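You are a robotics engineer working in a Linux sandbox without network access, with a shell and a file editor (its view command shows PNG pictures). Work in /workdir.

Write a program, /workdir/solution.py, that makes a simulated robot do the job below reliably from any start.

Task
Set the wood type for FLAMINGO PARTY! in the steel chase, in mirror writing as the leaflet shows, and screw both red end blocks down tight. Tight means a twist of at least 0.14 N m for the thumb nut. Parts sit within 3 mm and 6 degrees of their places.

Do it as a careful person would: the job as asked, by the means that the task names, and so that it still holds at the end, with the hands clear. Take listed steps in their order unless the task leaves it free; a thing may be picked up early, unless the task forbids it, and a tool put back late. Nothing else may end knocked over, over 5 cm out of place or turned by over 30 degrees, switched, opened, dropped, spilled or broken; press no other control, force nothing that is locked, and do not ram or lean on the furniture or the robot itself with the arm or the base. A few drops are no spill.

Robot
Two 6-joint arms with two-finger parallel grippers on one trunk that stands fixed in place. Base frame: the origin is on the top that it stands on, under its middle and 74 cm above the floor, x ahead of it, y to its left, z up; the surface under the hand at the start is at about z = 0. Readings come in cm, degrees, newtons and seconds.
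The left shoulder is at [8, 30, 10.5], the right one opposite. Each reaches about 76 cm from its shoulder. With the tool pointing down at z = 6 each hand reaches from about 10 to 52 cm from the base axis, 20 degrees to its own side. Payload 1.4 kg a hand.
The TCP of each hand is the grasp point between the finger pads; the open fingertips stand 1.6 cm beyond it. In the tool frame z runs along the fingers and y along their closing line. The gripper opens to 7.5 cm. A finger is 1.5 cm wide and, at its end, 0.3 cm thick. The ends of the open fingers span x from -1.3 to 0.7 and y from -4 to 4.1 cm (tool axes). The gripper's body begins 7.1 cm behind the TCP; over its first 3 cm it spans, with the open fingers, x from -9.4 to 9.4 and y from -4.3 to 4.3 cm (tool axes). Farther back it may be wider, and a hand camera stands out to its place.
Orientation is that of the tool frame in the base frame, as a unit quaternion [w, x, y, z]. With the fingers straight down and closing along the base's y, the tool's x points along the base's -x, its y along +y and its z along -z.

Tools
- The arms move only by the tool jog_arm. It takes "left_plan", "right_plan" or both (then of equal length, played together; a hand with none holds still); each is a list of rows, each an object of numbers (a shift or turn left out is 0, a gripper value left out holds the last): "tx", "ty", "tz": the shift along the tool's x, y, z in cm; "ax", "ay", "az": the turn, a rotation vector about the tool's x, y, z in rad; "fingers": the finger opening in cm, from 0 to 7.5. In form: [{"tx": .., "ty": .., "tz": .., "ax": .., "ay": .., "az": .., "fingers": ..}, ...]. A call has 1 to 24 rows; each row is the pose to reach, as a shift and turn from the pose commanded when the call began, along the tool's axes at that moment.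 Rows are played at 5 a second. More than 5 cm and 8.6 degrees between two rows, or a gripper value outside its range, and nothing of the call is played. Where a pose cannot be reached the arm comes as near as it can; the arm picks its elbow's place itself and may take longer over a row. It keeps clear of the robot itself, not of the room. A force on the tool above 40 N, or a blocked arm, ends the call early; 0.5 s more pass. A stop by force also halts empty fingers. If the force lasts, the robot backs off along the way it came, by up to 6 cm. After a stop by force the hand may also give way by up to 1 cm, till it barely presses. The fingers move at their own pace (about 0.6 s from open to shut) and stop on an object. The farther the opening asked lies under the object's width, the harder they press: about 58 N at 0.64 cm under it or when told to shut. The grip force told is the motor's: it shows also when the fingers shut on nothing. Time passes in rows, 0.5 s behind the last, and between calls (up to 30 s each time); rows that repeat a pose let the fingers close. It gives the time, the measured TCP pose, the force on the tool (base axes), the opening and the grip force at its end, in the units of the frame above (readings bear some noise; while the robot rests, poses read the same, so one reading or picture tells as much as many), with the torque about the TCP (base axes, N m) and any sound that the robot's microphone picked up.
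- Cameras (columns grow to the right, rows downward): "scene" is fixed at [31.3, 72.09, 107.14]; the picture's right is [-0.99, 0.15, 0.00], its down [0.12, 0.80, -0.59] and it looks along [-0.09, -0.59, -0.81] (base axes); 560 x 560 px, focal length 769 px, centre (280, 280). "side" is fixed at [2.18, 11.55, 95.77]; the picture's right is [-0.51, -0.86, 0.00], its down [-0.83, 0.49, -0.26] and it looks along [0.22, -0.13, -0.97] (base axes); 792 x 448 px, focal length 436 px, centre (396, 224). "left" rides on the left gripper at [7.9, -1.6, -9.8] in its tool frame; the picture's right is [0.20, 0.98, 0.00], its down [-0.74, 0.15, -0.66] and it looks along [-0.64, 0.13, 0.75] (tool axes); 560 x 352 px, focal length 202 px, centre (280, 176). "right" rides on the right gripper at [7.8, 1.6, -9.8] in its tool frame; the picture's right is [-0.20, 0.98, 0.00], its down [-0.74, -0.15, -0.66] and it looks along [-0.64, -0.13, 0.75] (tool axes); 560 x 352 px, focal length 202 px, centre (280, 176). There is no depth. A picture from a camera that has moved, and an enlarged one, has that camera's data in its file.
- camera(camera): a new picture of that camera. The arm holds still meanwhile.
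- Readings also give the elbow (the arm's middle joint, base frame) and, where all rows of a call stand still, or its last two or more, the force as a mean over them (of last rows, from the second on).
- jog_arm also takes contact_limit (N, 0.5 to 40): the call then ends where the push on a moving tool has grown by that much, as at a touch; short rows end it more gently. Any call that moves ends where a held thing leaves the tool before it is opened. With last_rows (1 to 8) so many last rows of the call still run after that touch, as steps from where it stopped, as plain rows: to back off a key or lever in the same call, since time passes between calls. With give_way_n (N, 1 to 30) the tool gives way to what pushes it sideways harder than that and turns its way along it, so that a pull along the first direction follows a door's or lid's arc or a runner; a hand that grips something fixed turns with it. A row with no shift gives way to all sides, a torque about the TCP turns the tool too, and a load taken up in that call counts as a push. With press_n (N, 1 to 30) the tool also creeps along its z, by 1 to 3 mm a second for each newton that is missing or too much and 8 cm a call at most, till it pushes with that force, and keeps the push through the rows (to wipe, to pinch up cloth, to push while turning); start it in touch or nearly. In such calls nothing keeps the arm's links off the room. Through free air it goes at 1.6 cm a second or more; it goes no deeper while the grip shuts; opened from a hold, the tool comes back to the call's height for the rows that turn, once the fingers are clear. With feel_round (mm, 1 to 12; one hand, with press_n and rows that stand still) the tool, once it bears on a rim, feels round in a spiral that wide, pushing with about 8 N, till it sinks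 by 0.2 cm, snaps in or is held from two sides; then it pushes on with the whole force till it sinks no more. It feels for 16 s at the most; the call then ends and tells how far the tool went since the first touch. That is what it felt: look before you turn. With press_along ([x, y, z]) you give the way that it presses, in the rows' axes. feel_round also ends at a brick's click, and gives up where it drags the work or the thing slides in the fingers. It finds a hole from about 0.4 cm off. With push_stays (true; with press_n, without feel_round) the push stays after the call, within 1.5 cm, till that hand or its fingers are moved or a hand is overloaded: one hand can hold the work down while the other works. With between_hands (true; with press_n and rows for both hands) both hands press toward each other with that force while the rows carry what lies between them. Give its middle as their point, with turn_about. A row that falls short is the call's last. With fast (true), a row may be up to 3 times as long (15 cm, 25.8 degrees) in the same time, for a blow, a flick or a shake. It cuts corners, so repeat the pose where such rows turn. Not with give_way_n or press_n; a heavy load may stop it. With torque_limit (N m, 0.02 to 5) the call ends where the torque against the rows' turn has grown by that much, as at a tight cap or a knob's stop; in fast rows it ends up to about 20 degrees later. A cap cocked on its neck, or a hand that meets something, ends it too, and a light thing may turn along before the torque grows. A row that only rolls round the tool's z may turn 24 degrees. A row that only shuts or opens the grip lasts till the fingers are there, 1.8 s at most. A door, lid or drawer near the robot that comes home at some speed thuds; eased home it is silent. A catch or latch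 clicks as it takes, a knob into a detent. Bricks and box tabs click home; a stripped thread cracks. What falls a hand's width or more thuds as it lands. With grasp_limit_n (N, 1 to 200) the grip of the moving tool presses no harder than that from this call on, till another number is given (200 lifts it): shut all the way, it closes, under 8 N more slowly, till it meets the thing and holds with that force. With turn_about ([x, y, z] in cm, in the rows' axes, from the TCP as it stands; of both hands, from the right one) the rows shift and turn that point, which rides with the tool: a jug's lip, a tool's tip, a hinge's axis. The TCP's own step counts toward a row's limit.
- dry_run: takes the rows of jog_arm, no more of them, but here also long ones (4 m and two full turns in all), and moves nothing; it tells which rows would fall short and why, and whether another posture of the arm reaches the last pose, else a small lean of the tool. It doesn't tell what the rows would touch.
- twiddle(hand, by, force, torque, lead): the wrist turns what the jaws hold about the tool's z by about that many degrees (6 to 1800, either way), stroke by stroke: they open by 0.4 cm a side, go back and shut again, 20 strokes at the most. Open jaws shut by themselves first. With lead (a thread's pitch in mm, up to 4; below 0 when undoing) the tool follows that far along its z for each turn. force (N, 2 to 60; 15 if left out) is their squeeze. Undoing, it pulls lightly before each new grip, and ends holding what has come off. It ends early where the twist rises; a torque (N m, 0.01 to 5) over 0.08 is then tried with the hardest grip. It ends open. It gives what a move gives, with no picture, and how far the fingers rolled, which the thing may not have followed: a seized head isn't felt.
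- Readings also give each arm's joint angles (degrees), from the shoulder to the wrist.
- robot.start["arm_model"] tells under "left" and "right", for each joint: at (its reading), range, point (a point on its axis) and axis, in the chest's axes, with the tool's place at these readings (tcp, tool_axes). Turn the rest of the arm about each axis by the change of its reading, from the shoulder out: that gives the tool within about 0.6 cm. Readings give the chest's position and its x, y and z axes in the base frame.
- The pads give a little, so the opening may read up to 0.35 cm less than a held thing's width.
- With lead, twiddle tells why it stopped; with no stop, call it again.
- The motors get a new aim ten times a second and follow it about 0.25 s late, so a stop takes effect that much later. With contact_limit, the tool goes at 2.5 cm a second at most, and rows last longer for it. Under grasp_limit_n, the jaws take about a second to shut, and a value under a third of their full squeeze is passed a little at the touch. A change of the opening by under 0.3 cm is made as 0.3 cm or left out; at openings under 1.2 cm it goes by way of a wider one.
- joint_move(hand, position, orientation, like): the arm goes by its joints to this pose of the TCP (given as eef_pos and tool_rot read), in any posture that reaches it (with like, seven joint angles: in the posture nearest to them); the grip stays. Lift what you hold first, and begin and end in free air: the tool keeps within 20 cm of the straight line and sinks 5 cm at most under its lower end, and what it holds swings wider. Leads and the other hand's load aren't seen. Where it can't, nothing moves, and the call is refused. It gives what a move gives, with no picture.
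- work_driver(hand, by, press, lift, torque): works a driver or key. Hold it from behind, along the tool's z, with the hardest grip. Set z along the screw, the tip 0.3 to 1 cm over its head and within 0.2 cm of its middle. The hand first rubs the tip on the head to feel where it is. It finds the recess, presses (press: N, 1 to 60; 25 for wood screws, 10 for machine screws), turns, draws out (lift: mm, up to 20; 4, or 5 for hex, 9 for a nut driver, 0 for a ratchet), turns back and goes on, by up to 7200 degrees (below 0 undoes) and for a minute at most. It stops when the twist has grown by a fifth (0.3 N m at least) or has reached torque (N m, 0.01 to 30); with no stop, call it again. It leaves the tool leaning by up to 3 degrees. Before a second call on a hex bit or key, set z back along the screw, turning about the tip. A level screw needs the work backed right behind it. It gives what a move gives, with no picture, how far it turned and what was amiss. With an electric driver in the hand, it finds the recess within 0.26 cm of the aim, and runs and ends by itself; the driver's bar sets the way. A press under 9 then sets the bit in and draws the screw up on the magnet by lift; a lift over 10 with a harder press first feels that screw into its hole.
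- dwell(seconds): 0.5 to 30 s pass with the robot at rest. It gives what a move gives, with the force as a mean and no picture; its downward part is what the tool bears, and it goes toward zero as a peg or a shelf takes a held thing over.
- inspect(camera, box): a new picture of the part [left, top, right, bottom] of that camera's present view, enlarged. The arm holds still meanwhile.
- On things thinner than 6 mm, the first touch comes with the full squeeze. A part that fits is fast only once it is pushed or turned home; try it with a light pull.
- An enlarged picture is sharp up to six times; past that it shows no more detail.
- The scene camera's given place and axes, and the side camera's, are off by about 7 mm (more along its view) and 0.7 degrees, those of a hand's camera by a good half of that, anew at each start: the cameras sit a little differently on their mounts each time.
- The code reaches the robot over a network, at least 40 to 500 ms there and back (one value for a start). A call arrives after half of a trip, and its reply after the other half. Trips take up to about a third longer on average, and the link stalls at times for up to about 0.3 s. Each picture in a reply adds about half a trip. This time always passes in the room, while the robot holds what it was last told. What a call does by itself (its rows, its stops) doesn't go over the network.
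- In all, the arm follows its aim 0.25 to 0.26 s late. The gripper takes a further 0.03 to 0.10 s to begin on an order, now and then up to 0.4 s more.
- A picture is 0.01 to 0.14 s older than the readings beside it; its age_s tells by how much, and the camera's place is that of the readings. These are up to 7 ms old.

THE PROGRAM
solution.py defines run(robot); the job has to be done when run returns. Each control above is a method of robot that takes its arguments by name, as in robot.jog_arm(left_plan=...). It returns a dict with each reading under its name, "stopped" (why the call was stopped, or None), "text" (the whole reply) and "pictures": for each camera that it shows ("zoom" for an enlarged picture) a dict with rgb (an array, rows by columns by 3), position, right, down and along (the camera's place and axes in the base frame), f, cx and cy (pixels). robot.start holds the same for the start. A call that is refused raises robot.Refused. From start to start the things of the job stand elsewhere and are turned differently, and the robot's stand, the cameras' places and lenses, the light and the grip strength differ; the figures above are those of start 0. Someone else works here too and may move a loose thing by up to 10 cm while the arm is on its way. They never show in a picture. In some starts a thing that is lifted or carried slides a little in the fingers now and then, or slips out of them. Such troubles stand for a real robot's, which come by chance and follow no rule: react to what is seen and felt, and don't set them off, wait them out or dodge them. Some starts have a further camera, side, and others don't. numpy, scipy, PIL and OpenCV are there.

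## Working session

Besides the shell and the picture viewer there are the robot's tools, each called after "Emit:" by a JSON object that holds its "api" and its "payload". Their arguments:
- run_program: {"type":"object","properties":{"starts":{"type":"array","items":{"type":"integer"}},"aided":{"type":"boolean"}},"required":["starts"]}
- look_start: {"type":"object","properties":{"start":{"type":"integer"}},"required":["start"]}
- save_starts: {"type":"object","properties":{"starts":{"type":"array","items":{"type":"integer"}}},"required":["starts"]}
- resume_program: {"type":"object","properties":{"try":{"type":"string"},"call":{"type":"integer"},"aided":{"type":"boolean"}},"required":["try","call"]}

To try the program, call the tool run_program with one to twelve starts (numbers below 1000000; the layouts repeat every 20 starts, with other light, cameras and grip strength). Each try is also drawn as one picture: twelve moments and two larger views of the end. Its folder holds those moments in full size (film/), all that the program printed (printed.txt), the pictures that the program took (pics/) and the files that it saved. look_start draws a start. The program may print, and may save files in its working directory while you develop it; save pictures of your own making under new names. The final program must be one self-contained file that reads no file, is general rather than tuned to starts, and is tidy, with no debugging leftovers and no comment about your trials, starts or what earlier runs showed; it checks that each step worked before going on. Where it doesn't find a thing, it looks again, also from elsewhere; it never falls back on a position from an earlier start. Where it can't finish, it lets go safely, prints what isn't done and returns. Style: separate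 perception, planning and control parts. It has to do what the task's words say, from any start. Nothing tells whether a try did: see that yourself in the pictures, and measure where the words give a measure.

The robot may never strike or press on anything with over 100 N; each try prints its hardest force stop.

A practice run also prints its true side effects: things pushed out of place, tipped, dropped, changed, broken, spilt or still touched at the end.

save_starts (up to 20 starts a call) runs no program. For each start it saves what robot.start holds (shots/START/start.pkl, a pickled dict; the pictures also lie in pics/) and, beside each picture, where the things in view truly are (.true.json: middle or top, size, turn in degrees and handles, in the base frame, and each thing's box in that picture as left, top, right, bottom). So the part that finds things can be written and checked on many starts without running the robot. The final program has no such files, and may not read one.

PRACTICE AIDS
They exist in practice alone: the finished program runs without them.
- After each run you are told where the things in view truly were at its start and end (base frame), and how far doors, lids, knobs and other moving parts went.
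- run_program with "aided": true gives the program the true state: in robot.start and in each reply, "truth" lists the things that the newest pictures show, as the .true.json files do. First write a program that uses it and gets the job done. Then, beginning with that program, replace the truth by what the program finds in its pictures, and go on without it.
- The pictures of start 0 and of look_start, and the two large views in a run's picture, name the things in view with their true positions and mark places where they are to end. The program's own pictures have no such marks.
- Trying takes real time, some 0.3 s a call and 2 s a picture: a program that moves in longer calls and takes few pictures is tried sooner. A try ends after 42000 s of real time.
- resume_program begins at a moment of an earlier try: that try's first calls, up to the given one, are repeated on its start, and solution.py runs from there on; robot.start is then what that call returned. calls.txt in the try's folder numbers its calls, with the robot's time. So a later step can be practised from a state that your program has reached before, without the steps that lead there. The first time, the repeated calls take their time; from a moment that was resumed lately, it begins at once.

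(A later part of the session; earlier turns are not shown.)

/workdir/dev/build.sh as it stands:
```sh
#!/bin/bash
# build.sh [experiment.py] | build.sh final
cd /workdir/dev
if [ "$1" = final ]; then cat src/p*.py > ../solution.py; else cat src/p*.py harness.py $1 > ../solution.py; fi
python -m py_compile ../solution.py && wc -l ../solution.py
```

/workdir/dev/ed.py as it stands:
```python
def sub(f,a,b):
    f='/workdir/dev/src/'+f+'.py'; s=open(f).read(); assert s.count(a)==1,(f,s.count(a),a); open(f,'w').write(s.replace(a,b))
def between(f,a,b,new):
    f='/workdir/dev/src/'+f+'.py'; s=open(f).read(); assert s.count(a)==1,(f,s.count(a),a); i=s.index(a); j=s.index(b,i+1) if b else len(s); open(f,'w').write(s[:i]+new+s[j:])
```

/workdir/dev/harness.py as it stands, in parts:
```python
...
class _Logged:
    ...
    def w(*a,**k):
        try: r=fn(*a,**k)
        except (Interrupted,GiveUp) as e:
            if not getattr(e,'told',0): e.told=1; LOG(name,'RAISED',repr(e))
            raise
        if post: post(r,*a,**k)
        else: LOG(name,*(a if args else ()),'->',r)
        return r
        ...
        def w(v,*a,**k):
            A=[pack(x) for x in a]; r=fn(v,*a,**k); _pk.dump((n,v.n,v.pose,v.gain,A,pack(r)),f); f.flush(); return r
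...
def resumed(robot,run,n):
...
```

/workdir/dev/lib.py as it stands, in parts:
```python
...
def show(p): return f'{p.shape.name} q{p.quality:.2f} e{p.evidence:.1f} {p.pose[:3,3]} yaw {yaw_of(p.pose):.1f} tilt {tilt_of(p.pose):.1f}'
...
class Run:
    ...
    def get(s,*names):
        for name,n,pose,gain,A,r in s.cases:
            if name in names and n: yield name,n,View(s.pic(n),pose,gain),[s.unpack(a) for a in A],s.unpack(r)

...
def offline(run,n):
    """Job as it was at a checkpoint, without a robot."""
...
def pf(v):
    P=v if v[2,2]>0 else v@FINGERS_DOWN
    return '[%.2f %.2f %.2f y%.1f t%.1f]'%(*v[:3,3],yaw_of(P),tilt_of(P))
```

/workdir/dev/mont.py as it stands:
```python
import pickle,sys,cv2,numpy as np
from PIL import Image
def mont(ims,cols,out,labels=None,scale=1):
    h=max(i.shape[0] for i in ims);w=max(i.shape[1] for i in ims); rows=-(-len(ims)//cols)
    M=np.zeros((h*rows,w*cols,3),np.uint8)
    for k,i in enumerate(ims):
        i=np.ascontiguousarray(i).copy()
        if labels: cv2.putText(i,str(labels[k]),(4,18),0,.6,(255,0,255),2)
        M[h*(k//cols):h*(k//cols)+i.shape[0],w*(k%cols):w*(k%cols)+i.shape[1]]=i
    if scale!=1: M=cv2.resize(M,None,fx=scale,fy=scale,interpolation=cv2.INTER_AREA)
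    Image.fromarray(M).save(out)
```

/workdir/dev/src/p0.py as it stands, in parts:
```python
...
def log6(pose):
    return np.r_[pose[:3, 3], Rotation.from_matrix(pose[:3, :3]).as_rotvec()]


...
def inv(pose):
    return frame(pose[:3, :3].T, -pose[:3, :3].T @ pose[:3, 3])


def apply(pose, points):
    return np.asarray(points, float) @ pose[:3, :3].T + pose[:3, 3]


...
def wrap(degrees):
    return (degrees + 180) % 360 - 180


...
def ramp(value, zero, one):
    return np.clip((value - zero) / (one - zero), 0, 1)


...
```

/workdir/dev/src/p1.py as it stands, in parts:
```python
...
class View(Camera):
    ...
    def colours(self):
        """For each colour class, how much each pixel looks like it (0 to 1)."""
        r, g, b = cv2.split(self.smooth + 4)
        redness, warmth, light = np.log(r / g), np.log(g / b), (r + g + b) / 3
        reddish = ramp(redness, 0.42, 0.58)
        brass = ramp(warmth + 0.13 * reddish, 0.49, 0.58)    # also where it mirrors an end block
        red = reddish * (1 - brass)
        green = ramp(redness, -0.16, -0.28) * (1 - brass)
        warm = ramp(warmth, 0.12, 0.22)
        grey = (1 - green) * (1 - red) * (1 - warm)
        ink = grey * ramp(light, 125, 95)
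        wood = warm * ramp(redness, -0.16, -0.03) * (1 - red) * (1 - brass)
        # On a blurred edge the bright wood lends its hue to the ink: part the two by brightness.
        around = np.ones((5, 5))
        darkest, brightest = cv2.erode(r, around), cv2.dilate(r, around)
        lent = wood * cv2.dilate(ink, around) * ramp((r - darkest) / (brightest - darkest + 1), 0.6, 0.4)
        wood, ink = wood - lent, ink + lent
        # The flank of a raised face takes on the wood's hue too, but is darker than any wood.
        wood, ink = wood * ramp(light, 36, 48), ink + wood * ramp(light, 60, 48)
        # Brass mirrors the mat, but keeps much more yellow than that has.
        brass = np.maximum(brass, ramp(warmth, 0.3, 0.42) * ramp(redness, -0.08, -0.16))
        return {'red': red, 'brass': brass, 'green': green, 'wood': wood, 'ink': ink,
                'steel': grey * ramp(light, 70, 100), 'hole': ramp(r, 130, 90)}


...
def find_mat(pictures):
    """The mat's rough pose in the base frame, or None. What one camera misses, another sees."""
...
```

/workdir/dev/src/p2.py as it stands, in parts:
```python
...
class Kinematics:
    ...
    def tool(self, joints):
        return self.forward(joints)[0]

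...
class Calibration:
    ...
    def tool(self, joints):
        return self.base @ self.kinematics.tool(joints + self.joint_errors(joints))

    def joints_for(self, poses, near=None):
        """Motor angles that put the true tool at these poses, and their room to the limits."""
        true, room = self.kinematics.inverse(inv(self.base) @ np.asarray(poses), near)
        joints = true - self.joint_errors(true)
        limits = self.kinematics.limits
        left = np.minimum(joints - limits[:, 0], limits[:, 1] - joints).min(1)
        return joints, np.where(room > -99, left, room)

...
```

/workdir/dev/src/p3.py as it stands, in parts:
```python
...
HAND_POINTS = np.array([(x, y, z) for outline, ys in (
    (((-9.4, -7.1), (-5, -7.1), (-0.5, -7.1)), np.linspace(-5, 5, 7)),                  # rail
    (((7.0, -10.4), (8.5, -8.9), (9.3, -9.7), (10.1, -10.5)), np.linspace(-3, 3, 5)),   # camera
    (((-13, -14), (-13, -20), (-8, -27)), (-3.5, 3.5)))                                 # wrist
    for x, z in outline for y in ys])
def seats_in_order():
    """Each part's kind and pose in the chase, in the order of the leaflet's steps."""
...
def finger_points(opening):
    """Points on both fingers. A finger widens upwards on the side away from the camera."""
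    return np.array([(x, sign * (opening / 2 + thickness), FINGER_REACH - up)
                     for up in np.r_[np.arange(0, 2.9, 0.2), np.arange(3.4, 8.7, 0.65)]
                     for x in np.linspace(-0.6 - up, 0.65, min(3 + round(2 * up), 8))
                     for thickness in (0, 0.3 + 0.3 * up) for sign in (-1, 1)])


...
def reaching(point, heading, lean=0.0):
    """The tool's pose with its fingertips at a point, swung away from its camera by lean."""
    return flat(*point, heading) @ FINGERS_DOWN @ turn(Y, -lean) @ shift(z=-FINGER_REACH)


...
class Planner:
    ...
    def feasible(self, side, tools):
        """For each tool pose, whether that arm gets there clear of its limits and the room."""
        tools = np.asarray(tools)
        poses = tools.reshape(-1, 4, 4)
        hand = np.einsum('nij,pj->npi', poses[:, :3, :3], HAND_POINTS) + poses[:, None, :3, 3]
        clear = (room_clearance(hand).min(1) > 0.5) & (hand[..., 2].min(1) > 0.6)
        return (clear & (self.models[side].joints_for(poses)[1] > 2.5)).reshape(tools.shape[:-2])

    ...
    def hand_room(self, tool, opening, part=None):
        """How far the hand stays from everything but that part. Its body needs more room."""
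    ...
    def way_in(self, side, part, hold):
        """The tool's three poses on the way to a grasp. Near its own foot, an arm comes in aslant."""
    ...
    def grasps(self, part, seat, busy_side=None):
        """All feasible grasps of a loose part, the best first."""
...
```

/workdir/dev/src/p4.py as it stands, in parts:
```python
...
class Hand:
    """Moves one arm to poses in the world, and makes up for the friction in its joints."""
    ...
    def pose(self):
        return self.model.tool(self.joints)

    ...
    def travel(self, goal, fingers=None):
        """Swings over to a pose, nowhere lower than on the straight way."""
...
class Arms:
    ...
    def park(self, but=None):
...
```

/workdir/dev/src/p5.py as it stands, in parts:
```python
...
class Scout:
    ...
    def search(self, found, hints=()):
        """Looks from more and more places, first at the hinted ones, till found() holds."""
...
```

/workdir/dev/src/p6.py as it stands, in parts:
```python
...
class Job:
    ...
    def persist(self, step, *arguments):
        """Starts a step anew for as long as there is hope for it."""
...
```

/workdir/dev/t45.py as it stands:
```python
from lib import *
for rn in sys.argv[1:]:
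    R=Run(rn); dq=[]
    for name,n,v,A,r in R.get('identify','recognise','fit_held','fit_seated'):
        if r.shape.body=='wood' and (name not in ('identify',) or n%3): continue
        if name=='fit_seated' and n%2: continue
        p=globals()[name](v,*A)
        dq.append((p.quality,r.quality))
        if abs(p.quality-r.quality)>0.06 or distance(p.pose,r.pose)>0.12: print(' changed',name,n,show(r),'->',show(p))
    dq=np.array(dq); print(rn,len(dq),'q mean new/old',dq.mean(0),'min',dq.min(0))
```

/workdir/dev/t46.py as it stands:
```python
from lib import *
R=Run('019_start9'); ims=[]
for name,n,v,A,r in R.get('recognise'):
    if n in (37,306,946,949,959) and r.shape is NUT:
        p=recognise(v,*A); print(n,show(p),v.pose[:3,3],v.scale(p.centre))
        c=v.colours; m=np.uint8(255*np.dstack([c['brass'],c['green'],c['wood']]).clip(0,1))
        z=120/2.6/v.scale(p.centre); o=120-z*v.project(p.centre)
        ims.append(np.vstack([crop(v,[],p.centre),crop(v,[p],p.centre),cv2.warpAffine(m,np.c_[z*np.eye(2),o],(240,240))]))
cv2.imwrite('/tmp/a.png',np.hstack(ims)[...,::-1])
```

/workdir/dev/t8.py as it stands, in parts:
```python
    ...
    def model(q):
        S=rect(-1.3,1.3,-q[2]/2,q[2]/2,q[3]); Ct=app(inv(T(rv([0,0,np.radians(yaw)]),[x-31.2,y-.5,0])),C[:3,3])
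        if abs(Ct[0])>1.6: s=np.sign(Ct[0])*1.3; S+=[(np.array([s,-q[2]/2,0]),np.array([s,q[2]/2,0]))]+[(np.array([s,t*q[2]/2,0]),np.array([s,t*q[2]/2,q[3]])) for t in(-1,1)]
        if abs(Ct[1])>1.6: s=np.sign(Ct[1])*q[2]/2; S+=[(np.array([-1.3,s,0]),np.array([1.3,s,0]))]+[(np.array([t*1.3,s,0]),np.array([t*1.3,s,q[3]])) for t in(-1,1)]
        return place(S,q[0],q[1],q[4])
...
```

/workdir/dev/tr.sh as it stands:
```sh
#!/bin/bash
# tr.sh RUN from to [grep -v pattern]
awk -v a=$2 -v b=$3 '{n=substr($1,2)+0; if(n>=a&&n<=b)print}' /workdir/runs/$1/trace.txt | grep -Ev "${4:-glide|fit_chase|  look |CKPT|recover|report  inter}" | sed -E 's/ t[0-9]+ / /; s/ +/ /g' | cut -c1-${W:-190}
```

```bash
cd /workdir/dev; cat > /tmp/ed3.py <<'E'
import sys; sys.path.insert(0,'/workdir/dev')
from ed import *
sub('p1','''        red = reddish * (1 - brass)
''','''        # Where it mirrors the leaflet, brass is nearly as pale as wood: its yellow parts tell.
        brass = np.maximum(brass, ramp(warmth, 0.38, 0.45) * cv2.dilate(cv2.erode(brass, around), around, iterations=6))
        red = reddish * (1 - brass)
''')
sub('p1','''        around = np.ones((5, 5))
''','')
sub('p1','''        reddish = ramp(''','''        around = np.ones((5, 5))
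        reddish = ramp(''')
E
python /tmp/ed3.py; python t46.py; sed -i 's/abs(p.quality-r.quality)>0.06 or distance(p.pose,r.pose)>0.12/p.quality<r.quality-0.03 or distance(p.pose,r.pose)>0.15/' t45.py; python t45.py 019_start8 013_start1 013_start3 019_start6 | cut -c1-190
cat > e6.py <<'E'
def main(robot):
    j,seat=resumed(robot,RUN,CALL); j.last_seen=None
    for shape,seat in seats_in_order()[len(j.bench.seated):][:COUNT]:
        j.persist(j.install,shape,seat)
    j.arms.park()
E
cat > res.sh <<'E'
#!/bin/bash
# res.sh RUN CALL COUNT [exp]
(echo "RUN,CALL,COUNT='$1',$2,$3"; cat ${4:-e6.py}) > /tmp/exp.py; ./build.sh /tmp/exp.py
E
chmod +x res.sh; ./res.sh 019_start4 284 1; W=150 ./tr.sh 019_start4 276 292
```

```text
37 thumb nut q0.80 e2.4 [15.21 -2.63 -0.21] yaw -1.0 tilt 33.4 [ -4.52 -20.89  21.02] 30.411579764320997
306 thumb nut q0.93 e2.5 [15.22 -2.85 -0.18] yaw -3.2 tilt 31.6 [-49.95  42.72  78.13] 31.469764066027466
946 thumb nut q0.83 e2.0 [15.3  -2.8  -0.17] yaw 2.4 tilt 29.4 [-4.65 -9.79 16.18] 30.594850790159
949 thumb nut q0.93 e2.6 [15.24 -2.77 -0.1 ] yaw -0.9 tilt 28.1 [-49.87  42.72  78.24] 31.490908877375507
959 thumb nut q0.93 e2.6 [15.49 -2.81 -0.33] yaw -0.6 tilt 27.8 [-3.07 -5.4  19.2 ] 30.768635158010497
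 changed recognise 21 thumb nut q0.57 e0.0 [12.08  8.2   0.92] yaw 147.1 tilt 65.5 -> thumb nut q0.65 e1.3 [12.22  8.11  0.91] yaw 146.8 tilt 65.1
019_start8 42 q mean new/old [0.92 0.87] min [0.65 0.57]
 changed recognise 16 thumb nut q0.25 e0.0 [10.   11.08 -0.  ] yaw 2.6 tilt 0.0 -> thumb nut q0.87 e2.1 [ 9.01 10.92  0.88] yaw 127.1 tilt 85.5
 changed recognise 37 thumb nut q0.21 e0.0 [ 10.4  -10.71  -0.  ] yaw -1.6 tilt 0.0 -> thumb nut q0.88 e2.1 [  9.45 -10.51   0.78] yaw 53.1 tilt 83.6
 changed fit_seated 728 thumb nut q0.67 e0.0 [-2.32  8.43  1.4 ] yaw -39.5 tilt 2.0 -> thumb nut q0.96 e3.3 [-2.31  8.51  1.54] yaw -39.9 tilt 1.8
 changed fit_seated 754 thumb nut q0.64 e0.0 [-2.3   8.43  1.21] yaw -40.2 tilt 3.1 -> thumb nut q0.97 e3.3 [-2.29  8.51  1.35] yaw -40.7 tilt 2.5
 changed fit_held 794 thumb nut q0.71 e0.0 [-8.26  8.21  3.12] yaw 100.2 tilt 32.0 -> thumb nut q0.95 e3.3 [-8.2   7.95  3.33] yaw 100.0 tilt 0.5
 changed fit_seated 902 thumb nut q0.59 e0.0 [-7.71  8.44  1.39] yaw -40.4 tilt 1.5 -> thumb nut q0.96 e3.3 [-7.71  8.51  1.52] yaw -40.3 tilt 1.9
 changed fit_seated 928 thumb nut q0.60 e0.0 [-7.69  8.44  1.22] yaw -39.8 tilt 1.4 -> thumb nut q0.97 e3.4 [-7.69  8.51  1.35] yaw -40.3 tilt 1.3
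013_start1 37 q mean new/old [0.94 0.73] min [0.81 0.21]
 changed fit_held 622 thumb nut q0.53 e0.0 [-2.68  8.72  3.19] yaw 139.9 tilt 9.5 -> thumb nut q0.92 e3.2 [-2.45  8.46  3.55] yaw 139.8 tilt 0.6
 changed fit_held 653 thumb nut q0.52 e0.0 [-2.18  8.52  1.97] yaw 139.2 tilt 3.6 -> thumb nut q0.92 e3.2 [-2.    8.31  2.34] yaw 139.2 tilt 0.7
 changed fit_seated 686 thumb nut q0.61 e0.0 [-2.2   8.43  1.71] yaw -40.0 tilt 2.0 -> thumb nut q0.94 e3.3 [-2.28  8.48  1.88] yaw -40.4 tilt 1.4
 changed fit_seated 772 thumb nut q0.63 e0.0 [-2.27  8.42  1.21] yaw -40.6 tilt 2.2 -> thumb nut q0.96 e3.3 [-2.29  8.51  1.36] yaw -40.4 tilt 2.8
013_start3 37 q mean new/old [0.94 0.78] min [0.81 0.34]
019_start6 8 q mean new/old [0.95 0.92] min [0.92 0.84]
2398 ../solution.py
#279 slide_in [-2.70 -6.49 0.42 y0.0 t0.0] -> True
#281 grip left 3.50 w 3.47 [-7.80 -5.60 3.33 y-90.2 t19.3]
#282 bring_to_seat [-2.70 -6.50 0.42 y0.0 t0.0] -> None
#284 fit_seated -> <P q0.85 [-7.82 -6.21 0.51 y-0.5 t1.0]>
#284 check_seat P -> <P q0.85 [-7.82 -6.21 0.51 y-0.5 t1.0]>
#284 install P [-2.70 -6.50 0.42 y0.0 t0.0] -> None
#290 recognise -> <! q0.94 [4.51 -16.49 -0.00 y-0.0 t0.1]>
#290 look_at [ 4.51 -16.48 1.14] -> True
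```

Emit:
{"api": "resume_program", "payload": {"try": "019_start4", "call": 284}}

```text
start 4: the program ran to its end; ended at 604 s after 1253 calls; force stops 0; side effects: none; picture: runs/020_start4/film.png
truly, at the start (base frame, cm): type chase middle [26.8, -4.4, 1.7], turned -90.0 degrees; letter block middle [22.2, -26.7, 1.8], turned -90.0 degrees; letter block middle [29.2, -21.1, 1.8], turned -90.0 degrees; letter block middle [36.4, 17.5, 1.8], turned -90.0 degrees; letter block middle [29.2, -26.7, 1.8], turned -90.0 degrees; letter block middle [36.4, 11.9, 1.8], turned -90.0 degrees; letter block middle [29.2, -32.3, 1.8], turned -90.0 degrees; letter block middle [36.2, -26.7, 1.8], turned -90.0 degrees; letter block middle [29.4, 17.5, 1.8], turned -90.0 degrees; flamingo block middle [29.4, 23.1, 1.8], turned -90.0 degrees; letter block middle [22.4, 11.9, 1.8], turned -90.0 degrees; letter block middle [12.6, -36.8, 1.2], turned 124.0 degrees; letter block middle [29.4, 11.9, 1.8], turned -90.0 degrees; letter block middle [22.2, -21.1, 1.8], turned -90.0 degrees; letter block middle [22.4, 23.1, 1.8], turned -90.0 degrees; exclamation block middle [36.2, -21.1, 1.8], turned -90.0 degrees
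truly, at the end (base frame, cm): type chase middle [26.7, -4.4, 1.7], turned -90.0 degrees; letter block middle [29.4, -13.1, 2.2], turned -90.0 degrees; letter block middle [29.4, -11.5, 2.2], turned -90.0 degrees; letter block middle [29.4, -9.7, 2.2], turned -90.0 degrees; letter block middle [29.4, -7.7, 2.2], turned -90.0 degrees; letter block middle [29.4, -6.0, 2.2], turned -90.0 degrees; letter block middle [29.4, -4.5, 2.2], turned -90.0 degrees; letter block middle [29.4, -2.7, 2.2], turned -90.0 degrees; letter block middle [29.5, -0.7, 2.2], turned -90.0 degrees; flamingo block middle [24.0, -12.8, 2.2], turned -90.0 degrees; letter block middle [24.0, -10.9, 2.2], turned -91.0 degrees; letter block middle [12.6, -36.8, 1.2], turned 124.0 degrees; letter block middle [29.3, 11.9, 1.8], turned -90.0 degrees; letter block middle [22.2, -21.1, 1.8], turned -90.0 degrees; letter block middle [22.4, 23.1, 1.8], turned -90.0 degrees; exclamation block middle [36.2, -21.1, 1.8], turned -90.0 degrees
<run_path>.GiveUp: no hand can take the A
calls 1253 t 595.5 cpu 36
```

```bash
cd /workdir/dev; W=330 ./tr.sh 020_start4 0 70 | sed -E 's/no clear posture.*//' | cut -c1-260 | head -64
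```

```text
#6 recognise -> <! q0.94 [4.51 -16.50 -0.00 y-0.1 t0.2]>
#6 look_at [ 4.51 -16.48 1.14] -> True
#9 recognise -> <A q0.85 [-19.03 -32.27 -0.60 y-146.2 t0.2]>
#9 find A None -> None
#10 ! dry_run None {'right hand would fall short': "row 7, 8 (row 7: the arm would meet the robot's body; short by 1.9 cm and 0.0 degrees; 
#11 ! dry_run None {'right hand would fall short': "row 7, 8 (row 7: the arm would meet the robot's body; short by 2.0 cm and 0.0 degrees; 
#12 ! dry_run None {'right hand would fall short': "row 7, 8 (row 7: the arm would meet the robot's body; short by 2.0 cm and 0.0 degrees; 
#13 ! dry_run None {'right hand would fall short': "row 7, 8 (row 7: the arm would meet the robot's body; short by 1.9 cm and 0.0 degrees; 
#14 ! dry_run None {'right hand would fall short': "row 5, 6, 7, 8 (row 5: the arm would meet the robot's body; short by 2.3 cm and 7.0 degrees; 
#15 ! dry_run None {'right hand would fall short': "row 5, 6, 7, 8 (row 5: the arm would meet the robot's body; short by 1.3 cm and 3.0 degrees; 
#16 ! dry_run None {'right hand would fall short': "row 7, 8 (row 7: the arm would meet the robot's body; short by 3.6 cm and 0.0 degrees; 
#17 ! dry_run None {'right hand would fall short': "row 7, 8 (row 7: the arm would meet the robot's body; short by 2.9 cm and 0.0 degrees; 
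#18 ! dry_run None {'right hand would fall short': "row 6, 7, 8 (row 6: the arm would meet the robot's body; short by 2.5 cm and 5.0 degrees; 
#19 ! dry_run None {'right hand would fall short': "row 6, 7, 8 (row 6: the arm would meet the robot's body; short by 1.1 cm and 2.0 degrees; 
#20 ! dry_run None {'right hand would fall short': "row 6, 7, 8 (row 6: the arm would meet the robot's body; short by 0.3 cm and 2.0 degrees; 
#21 ! dry_run None {'right hand would fall short': "row 7, 8 (row 7: the arm would meet the robot's body; short by 2.2 cm and 0.0 degrees; 
#22 ! dry_run None {'right hand would fall short': "row 7, 8 (row 7: the arm would meet the robot's body; short by 1.2 cm and 0.0 degrees; 
#23 ! dry_run None {'right hand would fall short': "row 7, 8 (row 7: the arm would meet the robot's body; short by 3.4 cm and 0.0 degrees; 
#24 ! dry_run None {'right hand would fall short': "row 6, 7, 8 (row 6: the arm would meet the robot's body; short by 0.5 cm and 5.0 degrees; 
#25 ! dry_run None {'right hand would fall short': "row 6, 7, 8 (row 6: the arm would meet the robot's body; short by 1.0 cm and 22.0 degrees; 
#26 ! dry_run None {'right hand would fall short': "row 6, 7, 8 (row 6: the arm would meet the robot's body; short by 0.5 cm and 5.0 degrees; 
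#27 ! dry_run None {'right hand would fall short': "row 6, 7, 8 (row 6: the arm would meet the robot's body; short by 0.6 cm and 4.0 degrees; 
#28 ! dry_run None {'right hand would fall short': "row 6, 7, 8 (row 6: the arm would meet the robot's body; short by 0.3 cm and 6.0 degrees; 
#29 ! dry_run None {'right hand would fall short': "row 6, 7, 8 (row 6: the arm would meet the robot's body; short by 0.4 cm and 5.0 degrees; 
#30 ! dry_run None {'right hand would fall short': "row 6, 7, 8 (row 6: the arm would meet the robot's body; short by 0.3 cm and 6.0 degrees; 
#31 ! dry_run None {'right hand would fall short': "row 6, 7, 8 (row 6: the arm would meet the robot's body; short by 0.8 cm and 5.0 degrees; 
#32 ! dry_run None {'right hand would fall short': "row 6, 7, 8 (row 6: the arm would meet the robot's body; short by 0.7 cm and 6.0 degrees; 
#33 ! dry_run None {'right hand would fall short': "row 6, 7, 8 (row 6: the arm would meet the robot's body; short by 0.3 cm and 3.0 degrees; 
#34 ! dry_run None {'right hand would fall short': "row 7, 8 (row 7: the arm would meet the robot's body; short by 1.4 cm and 0.0 degrees; another posture of the arm reaches the last pose)"}
#35 ! dry_run None {'right hand would fall short': "row 7, 8 (row 7: the arm would meet the robot's body; short by 1.4 cm and 0.0 degrees; 
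#36 ! dry_run None {'right hand would fall short': "row 7, 8 (row 7: the arm would meet the robot's body; short by 1.4 cm and 0.0 degrees; 
#37 ! dry_run None {'right hand would fall short': "row 7, 8 (row 7: the arm would meet the robot's body; short by 1.4 cm and 0.0 degrees; 
#38 ! dry_run None {'right hand would fall short': "row 5, 6, 7, 8 (row 5: the arm would meet the robot's body; short by 2.2 cm and 7.0 degrees; 
#39 ! dry_run None {'right hand would fall short': "row 5, 6, 7, 8 (row 5: the arm would meet the robot's body; short by 1.1 cm and 3.0 degrees; 
#40 ! dry_run None {'right hand would fall short': "row 7, 8 (row 7: the arm would meet the robot's body; short by 3.1 cm and 0.0 degrees; 
#41 ! dry_run None {'right hand would fall short': "row 7, 8 (row 7: the arm would meet the robot's body; short by 2.3 cm and 0.0 degrees; 
#42 ! dry_run None {'right hand would fall short': "row 6, 7, 8 (row 6: the arm would meet the robot's body; short by 2.2 cm and 5.0 degrees; 
#43 ! dry_run None {'right hand would fall short': "row 6, 7, 8 (row 6: the arm would meet the robot's body; short by 0.8 cm and 1.0 degrees; 
#44 ! dry_run None {'right hand would fall short': "row 7, 8 (row 7: the arm would meet the robot's body; short by 3.7 cm and 0.0 degrees; 
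#45 ! dry_run None {'right hand would fall short': "row 7, 8 (row 7: the arm would meet the robot's body; short by 1.5 cm and 0.0 degrees; 
#46 ! dry_run None {'right hand would fall short': "row 7 (row 7: the arm would meet the robot's body; short by 0.4 cm and 0.0 degrees; another posture of the arm reaches the last pose)"}
#47 ! dry_run None {'right hand would fall short': "row 7, 8 (row 7: the arm would meet the robot's body; short by 3.1 cm and 0.0 degrees; 
#48 ! dry_run None {'right hand would fall short': "row 7, 8 (row 7: the arm would meet the robot's body; short by 3.8 cm and 0.0 degrees; 
#49 ! dry_run None {'right hand would fall short': "row 6, 7, 8 (row 6: the arm would meet the robot's body; short by 0.6 cm and 16.0 degrees; 
#50 ! dry_run None {'right hand would fall short': "row 7, 8 (row 7: the arm would meet the robot's body; short by 3.8 cm and 0.0 degrees; 
#51 ! dry_run None {'right hand would fall short': "row 7, 8 (row 7: the arm would meet the robot's body; short by 4.0 cm and 1.0 degrees; 
#52 ! dry_run None {'right hand would fall short': "row 7, 8 (row 7: the arm would meet the robot's body; short by 3.9 cm and 0.0 degrees; 
#53 ! dry_run None {'right hand would fall short': "row 7, 8 (row 7: the arm would meet the robot's body; short by 3.9 cm and 1.0 degrees; 
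#54 ! dry_run None {'right hand would fall short': "row 7, 8 (row 7: the arm would meet the robot's body; short by 3.9 cm and 0.0 degrees; 
#55 ! dry_run None {'right hand would fall short': "row 6, 7, 8 (row 6: the arm would meet the robot's body; short by 0.3 cm and 2.0 degrees; 
#56 ! dry_run None {'right hand would fall short': "row 7, 8 (row 7: the arm would meet the robot's body; short by 4.1 cm and 2.0 degrees; 
#57 ! dry_run None {'right hand would fall short': "row 7, 8 (row 7: the arm would meet the robot's body; short by 3.6 cm and 0.0 degrees; 
#57 choose_grasp RAISED Interrupted('no hand can take the A')
#61 recognise -> <A q0.86 [-19.11 -32.32 -0.60 y-145.5 t0.2]>
#61 look_at [-19.03 -32.27 0.54] -> True
#61 find A [-19.03 -32.27 0.54] -> None
#62 ! dry_run None {'right hand would fall short': "row 7, 8 (row 7: the arm would meet the robot's body; short by 2.0 cm and 0.0 degrees; 
#63 ! dry_run None {'right hand would fall short': "row 7, 8 (row 7: the arm would meet the robot's body; short by 2.1 cm and 0.0 degrees; 
#64 ! dry_run None {'right hand would fall short': "row 7, 8 (row 7: the arm would meet the robot's body; short by 2.2 cm and 0.0 degrees; 
#65 ! dry_run None {'right hand would fall short': "row 3, 4, 5, 6, 7, 8 (row 3: the arm would meet the robot's body; short by 0.5 cm and 7.0 degrees; 
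#66 ! dry_run None {'right hand would fall short': "row 7, 8 (row 7: the arm would meet the robot's body; short by 2.0 cm and 0.0 degrees; 
#67 ! dry_run None {'right hand would fall short': "row 3, 4, 5, 6, 7, 8 (row 3: the arm would meet the robot's body; short by 0.3 cm and 3.0 degrees; 
#68 ! dry_run None {'right hand would fall short': "row 7, 8 (row 7: the arm would meet the robot's body; short by 3.7 cm and 0.0 degrees; 
#69 ! dry_run None {'right hand would fall short': "row 7, 8 (row 7: the arm would meet the robot's body; short by 3.0 cm and 0.0 degrees; 
```

```bash
cd /workdir/dev; cat e5.py; cat ../runs/018_start4/printed.txt | head -70; cat t37.py t38.py t40.py | head -60
```

```text
def main(robot):
    import re
    mat=find_mat(robot.start['pictures'].values())
    h=Hand(robot,'right',np.eye(4)); k=h.kinematics
    h.model.rough_base=np.eye(4)
    res={}
    for bearing in (-45,):
        h.travel(reaching((6+24*np.cos(np.radians(bearing)),-30+24*np.sin(np.radians(bearing)),10),bearing))
        for z in (0.6,4.4):
            for lean in (-45,-35,-25,-12,0,20,40):
                line=[]
                for hd in (0,22,45,68,90,112,-45,-90):
                    rs=np.arange(19.8,5.9,-0.6)
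                    T=np.array([reaching((6+r*np.cos(np.radians(bearing)),-30+r*np.sin(np.radians(bearing)),z),bearing+hd,lean) for r in rs])
                    rows=[dict(zip(('tx','ty','tz','ax','ay','az'),map(float,log6(inv(k.tool(h.aim))@t))),fingers=4.0) for t in T]
                    try: r=robot._r.dry_run(right_plan=rows)
                    except robot.Refused as e: line.append('ref'); continue
                    s=next((v for kk,v in r.items() if 'fall short' in kk),None)
                    res[z,lean,hd]=s
                    if s is None: line.append('  <6  '); continue
                    n=int(re.search(r'\d+',s).group())
                    line.append('%4.1f%s'%(rs[n-1],' b' if 'body' in s else ' j'))
                print(z,'%3d'%lean,' '.join(line))
    _pk.dump(res,open('res.pkl','wb'))
0.6 -45  6.6 b  6.6 b  7.2 b  8.4 b  9.0 b 10.8 b 10.8 b 15.0 b
0.6 -35  7.8 b  8.4 b  9.0 b  9.0 b  9.6 b 11.4 b 10.8 b 15.0 b
0.6 -25 10.2 b 10.8 b 10.8 b  9.0 b 11.4 b 12.0 b 11.4 b 14.4 b
0.6 -12 13.2 b 13.2 b 12.0 b 10.8 b 12.0 b 13.2 b 12.0 b 13.8 b
0.6   0 15.6 b 15.6 b 12.0 b 12.0 b 12.0 b 13.8 b 12.6 b 13.8 b
0.6  20 19.8 b 19.8 b 12.0 b 12.6 b 13.2 b 18.6 j 13.8 b 12.6 b
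0.6  40 19.8 b 19.8 b 19.8 b 15.6 b 19.2 j 19.8 j 14.4 b 19.2 j
4.4 -45 19.8 j 19.8 j  7.2 b  7.8 b 10.2 b 12.6 b 11.4 b 13.8 b
4.4 -35  9.0 b  7.8 b  7.8 b  8.4 b 10.8 b 13.2 b 10.8 b 13.8 b
4.4 -25  9.0 b  9.0 b  8.4 b  9.6 b 11.4 b 13.2 b 11.4 b 13.2 b
4.4 -12 10.8 b 11.4 b 10.2 b 10.8 b 12.0 b 13.8 b 11.4 b 12.0 b
4.4   0 13.8 b 14.4 b 10.2 b 12.0 b 12.0 b 13.2 b 11.4 b 12.6 b
4.4  20 19.2 b 18.0 b 12.6 b 13.2 b 12.0 b 18.6 j 12.0 b 12.6 b
4.4  40 19.8 b 19.8 b 14.4 b 13.8 b 19.2 j 19.8 j 14.4 b 19.2 j
calls 1 t 2.8 cpu 2
from lib import *
ims=[]
for s in (4,7,11,13,18,19,0,2):
    st=pickle.load(open(f'../shots/{s}/start.pkl','rb')); mat=find_mat(st['pictures'].values())
    p=st['pictures']['scene']; v=View(p,inv(mat)@told_pose(p)); ok=CameraLocator(v,np.diag(spread(1.5,1.0)**2)).locate()
    pl=v.from_above(v.rgb[...,1],-0.6,(-45,-80),(35,60),0.35); pl=np.uint8(np.clip(pl,0,255))[::-1,::-1]
    im=cv2.cvtColor(pl,cv2.COLOR_GRAY2RGB)
    for y in (-55,-60,-65): im[::4,int((60-y)/0.35)]=(255,0,0)
    cv2.putText(im,f'{s} {mat[0,3]:.0f},{mat[1,3]:.0f}',(5,20),0,0.6,(255,255,0),2); ims.append(im)
cv2.imwrite('/tmp/a.png',np.vstack([np.hstack(ims[i:i+4]) for i in (0,4)])[...,::-1])
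from lib import *
R=Run('019_start9'); ims=[]
for name,n,v,A,r in R.get('recognise'):
    if n in(949,959) and A[1]=='brass':
        z=260/5/v.scale(A[2]); o=130-z*v.project(A[2]); M=np.c_[z*np.eye(2),o]
        W=lambda x:cv2.warpAffine(x,M,(260,260))
        rr,g,b=cv2.split(v.smooth+4); red,warm=np.log(rr/g),np.log(g/b)
        ims.append(np.hstack([np.uint8(W(v.rgb).clip(0,255))]+[np.uint8(np.dstack([W(x)]*3).clip(0,1)*255) for x in (v.colours['brass'],v.colours['wood'],red+0.5,warm)]))
        m=v.draw(r.shape,r.pose)>0; print(v.gain,np.percentile(red[m],[5,25,50,75,95]),np.percentile(warm[m],[5,25,50,75,95]))
cv2.imwrite('/tmp/a.png',np.vstack(ims)[...,::-1])
# wood statistics
for run in ('019_start9','019_start8','019_start6','019_start4','013_start1','013_start3','013_start18','013_start7'):
    R=Run(run); a=[];bb=[]
    for name,n,v,A,r in R.get('identify'):
        rr,g,b=cv2.split(v.smooth+4); m=cv2.erode(np.uint8(v.draw(r.shape,r.pose)==1),np.ones((7,7)))>0
        if r.quality<0.7: continue
        (a if r.shape.body=='wood' else bb if r.shape is NUT else []).append(np.c_[np.log(rr/g)[m],np.log(g/b)[m]][::7])
    for nm,x in (('wood',a),('brass',bb)):
        if x: x=np.vstack(x); print(run,nm,'red',np.percentile(x[:,0],[1,10,50,90,99]),'warm',np.percentile(x[:,1],[1,10,25,50,90,99]))
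from lib import *
R=Run('019_start9'); ims=[]
for name,n,v,A,r in R.get('fit_seated'):
    if 670<n<770: ims.append(crop(v,[r],A[1][:3,3],3,300))
ims=ims[:5]; 
cv2.imwrite('/tmp/a.png',np.vstack([np.hstack(ims),cv2.resize(np.hstack([R.pic(n)['rgb'] for n in (713,757,762)]),(300*len(ims),314))])[...,::-1])
```

```bash
cd /workdir/dev; cat > t48.py <<'E'
from lib import *
j,seat=offline('019_start4',284); P=j.planner; m=P.models['right']; k=m.kinematics
R=Run('020_start4'); p=[r for name,n,v,A,r in R.get('recognise','identify') if r.shape.name=='A'][0]; print(show(p),m.foot,k.points[0])
def told(T):
    q,room=m.joints_for([T]); t=k.tool(q[0]); tip=apply(t,Z*1.6); a=tip[:2]-k.points[0,:2]; b=np.degrees(np.arctan2(a[1],a[0]))
    hd=np.degrees(np.arctan2(-t[0,1],t[1,1])); lean=np.degrees(np.arctan2(-t[2,0],-t[2,2]))
    return 'r %.1f z %.1f hd %.0f lean %.0f'%(np.linalg.norm(a),tip[2],wrap(hd-b),lean),q[0].round(0),room.round(0)
for g in P.grasps(p,seat)[:10]:
    tip=apply(g.tool,Z*1.6); print('%.1f'%g.cost,pf(g.tool),'true r %.1f'%np.linalg.norm(tip[:2]-m.foot),*told(g.tool))
print(k.limits.T); print(k.points); print(k.home,np.degrees(m.state[m.OFFSET]))
print(R.calls[34][2]['text'][:600]); print(R.calls[46][2]['text'][:600])
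res=pickle.load(open('../runs/018_start4/res.pkl','rb'))
for key in [(0.6,-45,0),(0.6,-35,0),(0.6,-25,0),(0.6,0,0),(0.6,-35,68)]: print(key,res[key])
E
python t48.py
```

```text
A q0.85 e0.0 [-19.03 -32.27  -0.6 ] yaw -146.2 tilt 0.2 [-25.88 -25.45] [  6.   -30.     6.42]
9.3 [-18.47 -33.12 2.03 y-56.1 t39.8] true r 9.7 r 9.3 z 1.5 hd -13 lean -41 [-52.  20. 127.  74.  86.   3.] [14.]
9.7 [-18.66 -32.83 2.18 y-56.1 t24.8] true r 9.7 r 9.4 z 1.4 hd -13 lean -26 [-51.   3. 135.  67.  87.   4.] [21.]
11.7 [-18.55 -32.99 2.11 y-56.1 t32.8] true r 9.7 r 9.4 z 1.5 hd -13 lean -34 [-52.  12. 131.  71.  86.   3.] [17.]
13.8 [-18.85 -32.54 2.22 y-56.1 t11.8] true r 9.7 r 9.5 z 1.3 hd -12 lean -13 [-50. -12. 142.  63.  88.   5.] [25.]
13.9 [-19.31 -31.87 2.02 y-56.2 t40.2] true r 10.2 r 9.9 z 1.4 hd -10 lean 39 [ -7. -81. 161.  72. 118.  41.] [7.]
14.0 [-19.31 -31.86 2.13 y-56.2 t30.2] true r 10.0 r 9.8 z 1.5 hd -11 lean 30 [-33. -71. 159.  64. 101.  20.] [16.]
14.4 [-18.76 -32.08 2.22 y33.8 t11.9] true r 9.7 r 9.3 z 1.1 hd 78 lean -12 [-10. -23. 149.  64.  97. -44.] [24.]
14.8 [-18.48 -31.89 2.17 y33.8 t24.9] true r 9.7 r 9.2 z 1.2 hd 79 lean -25 [ -2.  -8. 145.  65. 103. -33.] [23.]
15.0 [-19.29 -31.90 2.20 y-56.2 t20.2] true r 9.8 r 9.7 z 1.4 hd -12 lean 20 [-42. -56. 156.  61.  94.  13.] [19.]
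15.2 [-19.19 -32.03 2.22 y-56.2 t10.2] true r 9.7 r 9.6 z 1.3 hd -12 lean 10 [-46. -41. 152.  60.  91.   9.] [23.]
[[-148.  -88.    2.  -88.    2. -118.]
 [ 173.  118.  175.   88.  178.  118.]]
[[  6.   -30.     6.42]
 [  8.   -29.98  10.51]
 [ 19.55 -29.91  34.25]
 [ 44.71 -29.73  36.1 ]
 [ 48.45 -29.71  28.59]
 [ 44.4  -29.71  25.17]]
[ 0.39 25.95 73.61 82.06 89.57  0.48] [ 0.4  -0.02 -0.46 -0.47  1.4   1.1 ]
right hand would fall short: row 7, 8 (row 7: the arm would meet the robot's body; short by 1.4 cm and 0.0 degrees; another posture of the arm reaches the last pose)
right hand would fall short: row 7 (row 7: the arm would meet the robot's body; short by 0.4 cm and 0.0 degrees; another posture of the arm reaches the last pose)
(0.6, -45, 0) row 23, 24 (row 23: the arm would meet the robot's body; short by 0.8 cm and 0.0 degrees; no clear posture reaches the last pose from here; it does with the tool turned by [21.0, 21.0, 0.0] degrees about the base axes)
(0.6, -35, 0) row 21, 22, 23, 24 (row 21: the arm would meet the robot's body; short by 0.7 cm and 0.0 degrees; no clear posture reaches the last pose from here)
(0.6, -25, 0) row 17, 18, 19, 20, 21, 22, 23, 24 (row 17: the arm would meet the robot's body; short by 0.4 cm and 0.0 degrees; no clear posture reaches the last pose from here)
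(0.6, 0, 0) row 8, 9, 10, 11, 12, 13, 14, 15, 16, 17, 18, 19, 20, 21, 22, 23, 24 (row 8: the arm would meet the robot's body; short by 0.7 cm and 0.0 degrees; no clear posture reaches the last pose from here)
(0.6, -35, 68) row 19, 20, 21, 22, 23, 24 (row 19: the arm would meet the robot's body; short by 0.9 cm and 0.0 degrees; no clear posture reaches the last pose from here)
```

```bash
cd /workdir/dev; cat > e5.py <<'E'
def main(robot):
    mat=find_mat(robot.start['pictures'].values())
    h=Hand(robot,'right',np.eye(4)); k=h.kinematics
    h.model.rough_base=np.eye(4)
    for bearing in (-45,20):
        h.travel(reaching((6+24*np.cos(np.radians(bearing)),-30+24*np.sin(np.radians(bearing)),10),bearing))
        for z,f in ((1.5,3.4),(1.5,7.5),(3.2,3.4)) if bearing<0 else ((1.5,3.4),):
            print('bearing',bearing,'z',z,'fingers',f)
            for lean in (-54,-47,-40,-33,-20):
                line=[]
                for hd in (-60,-40,-25,-12,0,12,25,40,60,78,95):
                    rs=np.arange(14,6.9,-0.3)
                    T=np.array([reaching((6+r*np.cos(np.radians(bearing)),-30+r*np.sin(np.radians(bearing)),z),bearing+hd,lean) for r in rs])
                    rows=[dict(zip(('tx','ty','tz','ax','ay','az'),map(float,log6(inv(k.tool(h.aim))@t))),fingers=f) for t in T]
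                    try: r=robot._r.dry_run(right_plan=rows)
                    except robot.Refused as e: line.append('ref'); continue
                    s=next((v for kk,v in r.items() if 'fall short' in kk),None)
                    if s is None: line.append('  <7  '); continue
                    n=int(re.search(r'\d+',s).group())
                    line.append('%4.1f%s'%(rs[n-1],' b' if 'body' in s else ' j'))
                print('%3d'%lean,' '.join(line))
E
./build.sh e5.py
```

```text
2413 ../solution.py
```

Emit:
{"api": "run_program", "payload": {"starts": [4]}}

```text
start 4: the program ran to its end; ended at 37 s after 222 calls; force stops 0; side effects: none; picture: runs/021_start4/film.png
truly, at the start (base frame, cm): type chase middle [26.8, -4.4, 1.7], turned -90.0 degrees; letter block middle [22.2, -26.7, 1.8], turned -90.0 degrees; letter block middle [29.2, -21.1, 1.8], turned -90.0 degrees; letter block middle [36.4, 17.5, 1.8], turned -90.0 degrees; letter block middle [29.2, -26.7, 1.8], turned -90.0 degrees; letter block middle [36.4, 11.9, 1.8], turned -90.0 degrees; letter block middle [29.2, -32.3, 1.8], turned -90.0 degrees; letter block middle [36.2, -26.7, 1.8], turned -90.0 degrees; letter block middle [29.4, 17.5, 1.8], turned -90.0 degrees; flamingo block middle [29.4, 23.1, 1.8], turned -90.0 degrees; letter block middle [22.4, 11.9, 1.8], turned -90.0 degrees; letter block middle [12.6, -36.8, 1.2], turned 124.0 degrees; letter block middle [29.4, 11.9, 1.8], turned -90.0 degrees; letter block middle [22.2, -21.1, 1.8], turned -90.0 degrees; letter block middle [22.4, 23.1, 1.8], turned -90.0 degrees; exclamation block middle [36.2, -21.1, 1.8], turned -90.0 degrees
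truly, at the end (base frame, cm): type chase middle [26.8, -4.4, 1.7], turned -90.0 degrees; letter block middle [22.2, -26.7, 1.8], turned -90.0 degrees; letter block middle [29.2, -21.1, 1.8], turned -90.0 degrees; letter block middle [36.4, 17.5, 1.8], turned -90.0 degrees; letter block middle [29.2, -26.7, 1.8], turned -90.0 degrees; letter block middle [36.4, 11.9, 1.8], turned -90.0 degrees; letter block middle [29.2, -32.3, 1.8], turned -90.0 degrees; letter block middle [36.2, -26.7, 1.8], turned -90.0 degrees; letter block middle [29.4, 17.5, 1.8], turned -90.0 degrees; flamingo block middle [29.4, 23.1, 1.8], turned -90.0 degrees; letter block middle [22.4, 11.9, 1.8], turned -90.0 degrees; letter block middle [12.6, -36.8, 1.2], turned 124.0 degrees; letter block middle [29.4, 11.9, 1.8], turned -90.0 degrees; letter block middle [22.2, -21.1, 1.8], turned -90.0 degrees; letter block middle [22.4, 23.1, 1.8], turned -90.0 degrees; exclamation block middle [36.2, -21.1, 1.8], turned -90.0 degrees
bearing -45 z 1.5 fingers 3.4
-54 11.6 b 10.4 b  9.2 b  8.3 b  7.4 b   <7     <7     <7    7.1 b  8.3 b  9.5 b
-47 11.9 b 10.7 b  9.5 b  8.6 b  7.7 b   <7     <7     <7    8.0 b  8.9 b  9.5 b
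-40 11.9 b 11.0 b  9.8 b  8.9 b  8.0 b  7.4 b  7.4 b  8.0 b  8.9 b  8.9 b 10.7 b
-33 12.2 b 11.0 b 10.1 b  9.2 b  8.3 b  8.6 b  8.6 b  9.2 b  9.5 b  9.2 b 11.3 b
-20 12.5 b 11.3 b 10.4 b  9.5 b 11.0 b 11.6 b 11.3 b 11.3 b  9.5 b 11.0 b 12.2 b
bearing -45 z 1.5 fingers 7.5
-54 11.6 b 10.4 b  9.2 b  8.3 b  7.4 b   <7     <7     <7    7.1 b  8.3 b  9.5 b
-47 11.9 b 10.7 b  9.5 b  8.6 b  7.7 b   <7     <7     <7    8.0 b  8.9 b  9.5 b
-40 11.9 b 11.0 b  9.8 b  8.9 b  8.0 b  7.4 b  7.4 b  8.0 b  8.9 b  8.9 b 10.7 b
-33 12.2 b 11.0 b 10.1 b  9.2 b  8.3 b  8.6 b  8.6 b  9.2 b  9.5 b  9.2 b 11.3 b
-20 12.5 b 11.3 b 10.4 b  9.5 b 11.0 b 11.6 b 11.3 b 11.3 b  9.5 b 11.0 b 12.2 b
bearing -45 z 3.2 fingers 3.4
-54 11.6 b 11.3 b 10.7 b 14.0 j 14.0 j 14.0 j  7.4 b   <7    7.4 b  8.3 b  9.8 b
-47 11.9 b 11.3 b 10.7 b  9.8 b  9.2 b  8.3 b  7.4 b  7.1 b  7.7 b  8.3 b 10.7 b
-40 11.9 b 11.3 b 10.7 b 10.1 b  9.2 b  8.3 b  7.4 b  7.7 b  8.0 b  8.9 b 11.3 b
-33 11.9 b 11.3 b 10.7 b 10.1 b  9.2 b  8.3 b  8.3 b  8.3 b  8.6 b  9.8 b 11.9 b
-20 11.9 b 11.3 b 10.7 b 10.1 b 10.1 b 10.4 b 10.4 b 10.4 b  9.2 b 11.3 b 12.2 b
bearing 20 z 1.5 fingers 3.4
-54   <7     <7     <7     <7     <7     <7     <7    7.7 b  9.2 b 11.3 b 13.4 b
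-47   <7     <7     <7     <7     <7     <7     <7    7.7 b  9.5 b 11.3 b 13.4 b
-40   <7     <7     <7     <7     <7    7.4 b  7.4 b  8.0 b  9.5 b 11.0 b 13.4 b
-33   <7     <7     <7    7.4 b  8.3 b  8.6 b  8.6 b  9.2 b  9.5 b 11.0 b 13.4 b
-20  8.3 b   <7    7.4 b  9.5 b 11.0 b 11.6 b 11.3 b 11.3 b  9.5 b 11.0 b 13.1 b
calls 2 t 29.4 cpu 3
```

View /workdir/shots/4/pics/000_scene.png

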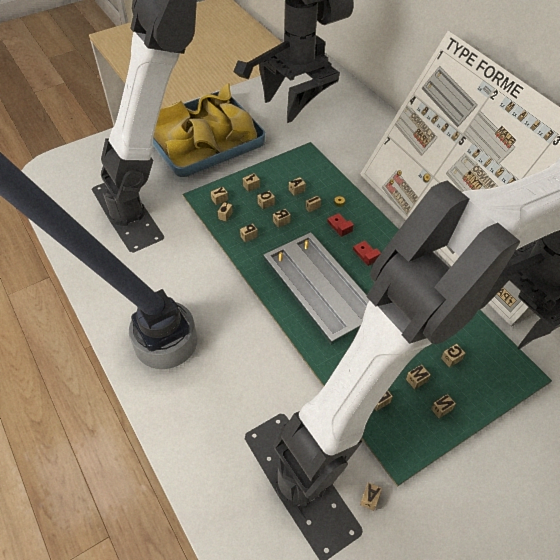

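```bash
cd /workdir/dev; cat > t48.py <<'E'
from lib import *
j,seat=offline('019_start4',284); P=j.planner; m=P.models['right']; k=m.kinematics
R=Run('020_start4'); p=[r for name,n,v,A,r in R.get('recognise','identify') if r.shape.name=='A'][0]; print(show(p),m.foot,k.points[0])
for lean in (-47,-40,-33):
  for hd in (0,180,90,-90):
    hold=inv(reaching((0,0,1.2+0.005*abs(lean)),hd,lean)); w=P.way_in('right',p,hold)
    q,room=m.joints_for(w)
    print(lean,pf(w[2]),room.round(0),q[2].round(0),P.feasible('right',w),'%.2f'%P.hand_room(w[2],3.4,p))
print([show(q) for q in j.bench.loose])
E
python t48.py
```

```text
A q0.85 e0.0 [-19.03 -32.27  -0.6 ] yaw -146.2 tilt 0.2 [-25.88 -25.45] [  6.   -30.     6.42]
-47 [-20.01 -32.92 1.92 y-146.1 t47.1] [13. 19. 23.] [-113.   11.  146.   65.   65.   23.] [ True  True False] -0.03
-47 [-18.07 -31.61 1.93 y33.8 t46.9] [ 8. 15. 19.] [  6.  18. 138.  69. 108. -20.] [ True  True False] -0.61
-47 [-18.39 -33.24 1.93 y-56.1 t46.8] [-1.  8. 11.] [-53.  27. 124.  77.  86.   2.] [False  True False] 1.41
-47 [-19.69 -31.29 1.92 y123.8 t47.2] [-1.  8.  7.] [108.  -8. 168.  67. 100. -12.] [False  True False] -0.05
-40 [-19.89 -32.84 2.02 y-146.1 t40.1] [14. 19. 24.] [-111.    2.  148.   64.   67.   28.] [ True  True  True] 8.60
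-40 [-18.18 -31.69 2.03 y33.8 t39.9] [11. 17. 21.] [  4.  10. 141.  67. 107. -24.] [ True  True  True] 3.28
-40 [-18.47 -33.12 2.03 y-56.1 t39.8] [ 3. 11. 14.] [-52.  20. 127.  74.  86.   3.] [ True  True  True] 2.96
-40 [-19.61 -31.41 2.02 y123.8 t40.2] [-6.  7.  7.] [104. -24. 168.  75. 100. -16.] [False  True  True] 8.60
-33 [-19.76 -32.75 2.10 y-146.1 t33.1] [15. 19. 24.] [-108.   -7.  150.   64.   69.   33.] [ True  True  True] 8.60
-33 [-18.31 -31.78 2.11 y33.8 t32.9] [12. 18. 22.] [  2.   1. 143.  66. 105. -28.] [ True  True  True] 3.51
-33 [-18.55 -32.99 2.11 y-56.1 t32.8] [ 6. 14. 17.] [-52.  12. 131.  71.  86.   3.] [ True  True  True] 4.48
-33 [-19.52 -31.54 2.10 y123.8 t33.2] [-6. -0.  5.] [ 98. -39. 167.  83. 102. -23.] [False False  True] 8.60
['Y q0.95 e6.3 [-9.48 27.69 -0.  ] yaw -0.1 tilt 0.1', 'thumb nut q0.84 e2.8 [ 9.41 14.78 -0.  ] yaw 1.5 tilt 0.0', 'R q0.90 e7.4 [-2.5  16.47  0.  ] yaw 0.1 tilt 0.2', 'end block q0.92 e14.6 [ 5.99  2.95 -0.02] yaw 0.4 tilt 0.3', 'end block q0.81 e12.3 [ 6.   10.98 -0.01] yaw 0.1 tilt 0.1', 'thumb nut q0.89 e3.6 [10.18 -1.52  0.  ] yaw 1.8 tilt 0.0', 'T q0.93 e9.0 [ -9.49 -16.44  -0.  ] yaw 0.1 tilt 0.2', '! q0.91 e4.8 [  4.51 -16.48  -0.  ] yaw 0.7 tilt 0.1', 'balloon q0.93 e7.7 [-10.63  23.36  -0.01] yaw -144.9 tilt 0.1']
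```

```bash
cd /workdir/dev; cat >> t48.py <<'E'
hold=inv(reaching((0,0,1.2+0.005*47),180,-47)); T=p.pose@inv(hold); H=apply(T,HAND_POINTS); print(H[np.argsort(H[:,2])[:4]],HAND_POINTS[np.argsort(H[:,2])[:4]])
F=apply(T,finger_points(3.4)); print(F[np.argsort(F[:,2])[:3]])
E
python t48.py | tail -11
```

```text
['Y q0.95 e6.3 [-9.48 27.69 -0.  ] yaw -0.1 tilt 0.1', 'thumb nut q0.84 e2.8 [ 9.41 14.78 -0.  ] yaw 1.5 tilt 0.0', 'R q0.90 e7.4 [-2.5  16.47  0.  ] yaw 0.1 tilt 0.2', 'end block q0.92 e14.6 [ 5.99  2.95 -0.02] yaw 0.4 tilt 0.3', 'end block q0.81 e12.3 [ 6.   10.98 -0.01] yaw 0.1 tilt 0.1', 'thumb nut q0.89 e3.6 [10.18 -1.52  0.  ] yaw 1.8 tilt 0.0', 'T q0.93 e9.0 [ -9.49 -16.44  -0.  ] yaw 0.1 tilt 0.2', '! q0.91 e4.8 [  4.51 -16.48  -0.  ] yaw 0.7 tilt 0.1', 'balloon q0.93 e7.7 [-10.63  23.36  -0.01] yaw -144.9 tilt 0.1']
[[-11.21 -21.    -0.11]
 [-10.28 -22.39  -0.11]
 [ -9.35 -23.77  -0.1 ]
 [ -8.42 -25.15  -0.1 ]] [[-9.4   5.   -7.1 ]
 [-9.4   3.33 -7.1 ]
 [-9.4   1.67 -7.1 ]
 [-9.4   0.   -7.1 ]]
[[-11.15 -21.47  -0.03]
 [ -9.55 -23.86  -0.02]
 [ -7.65 -26.68  -0.01]]
```

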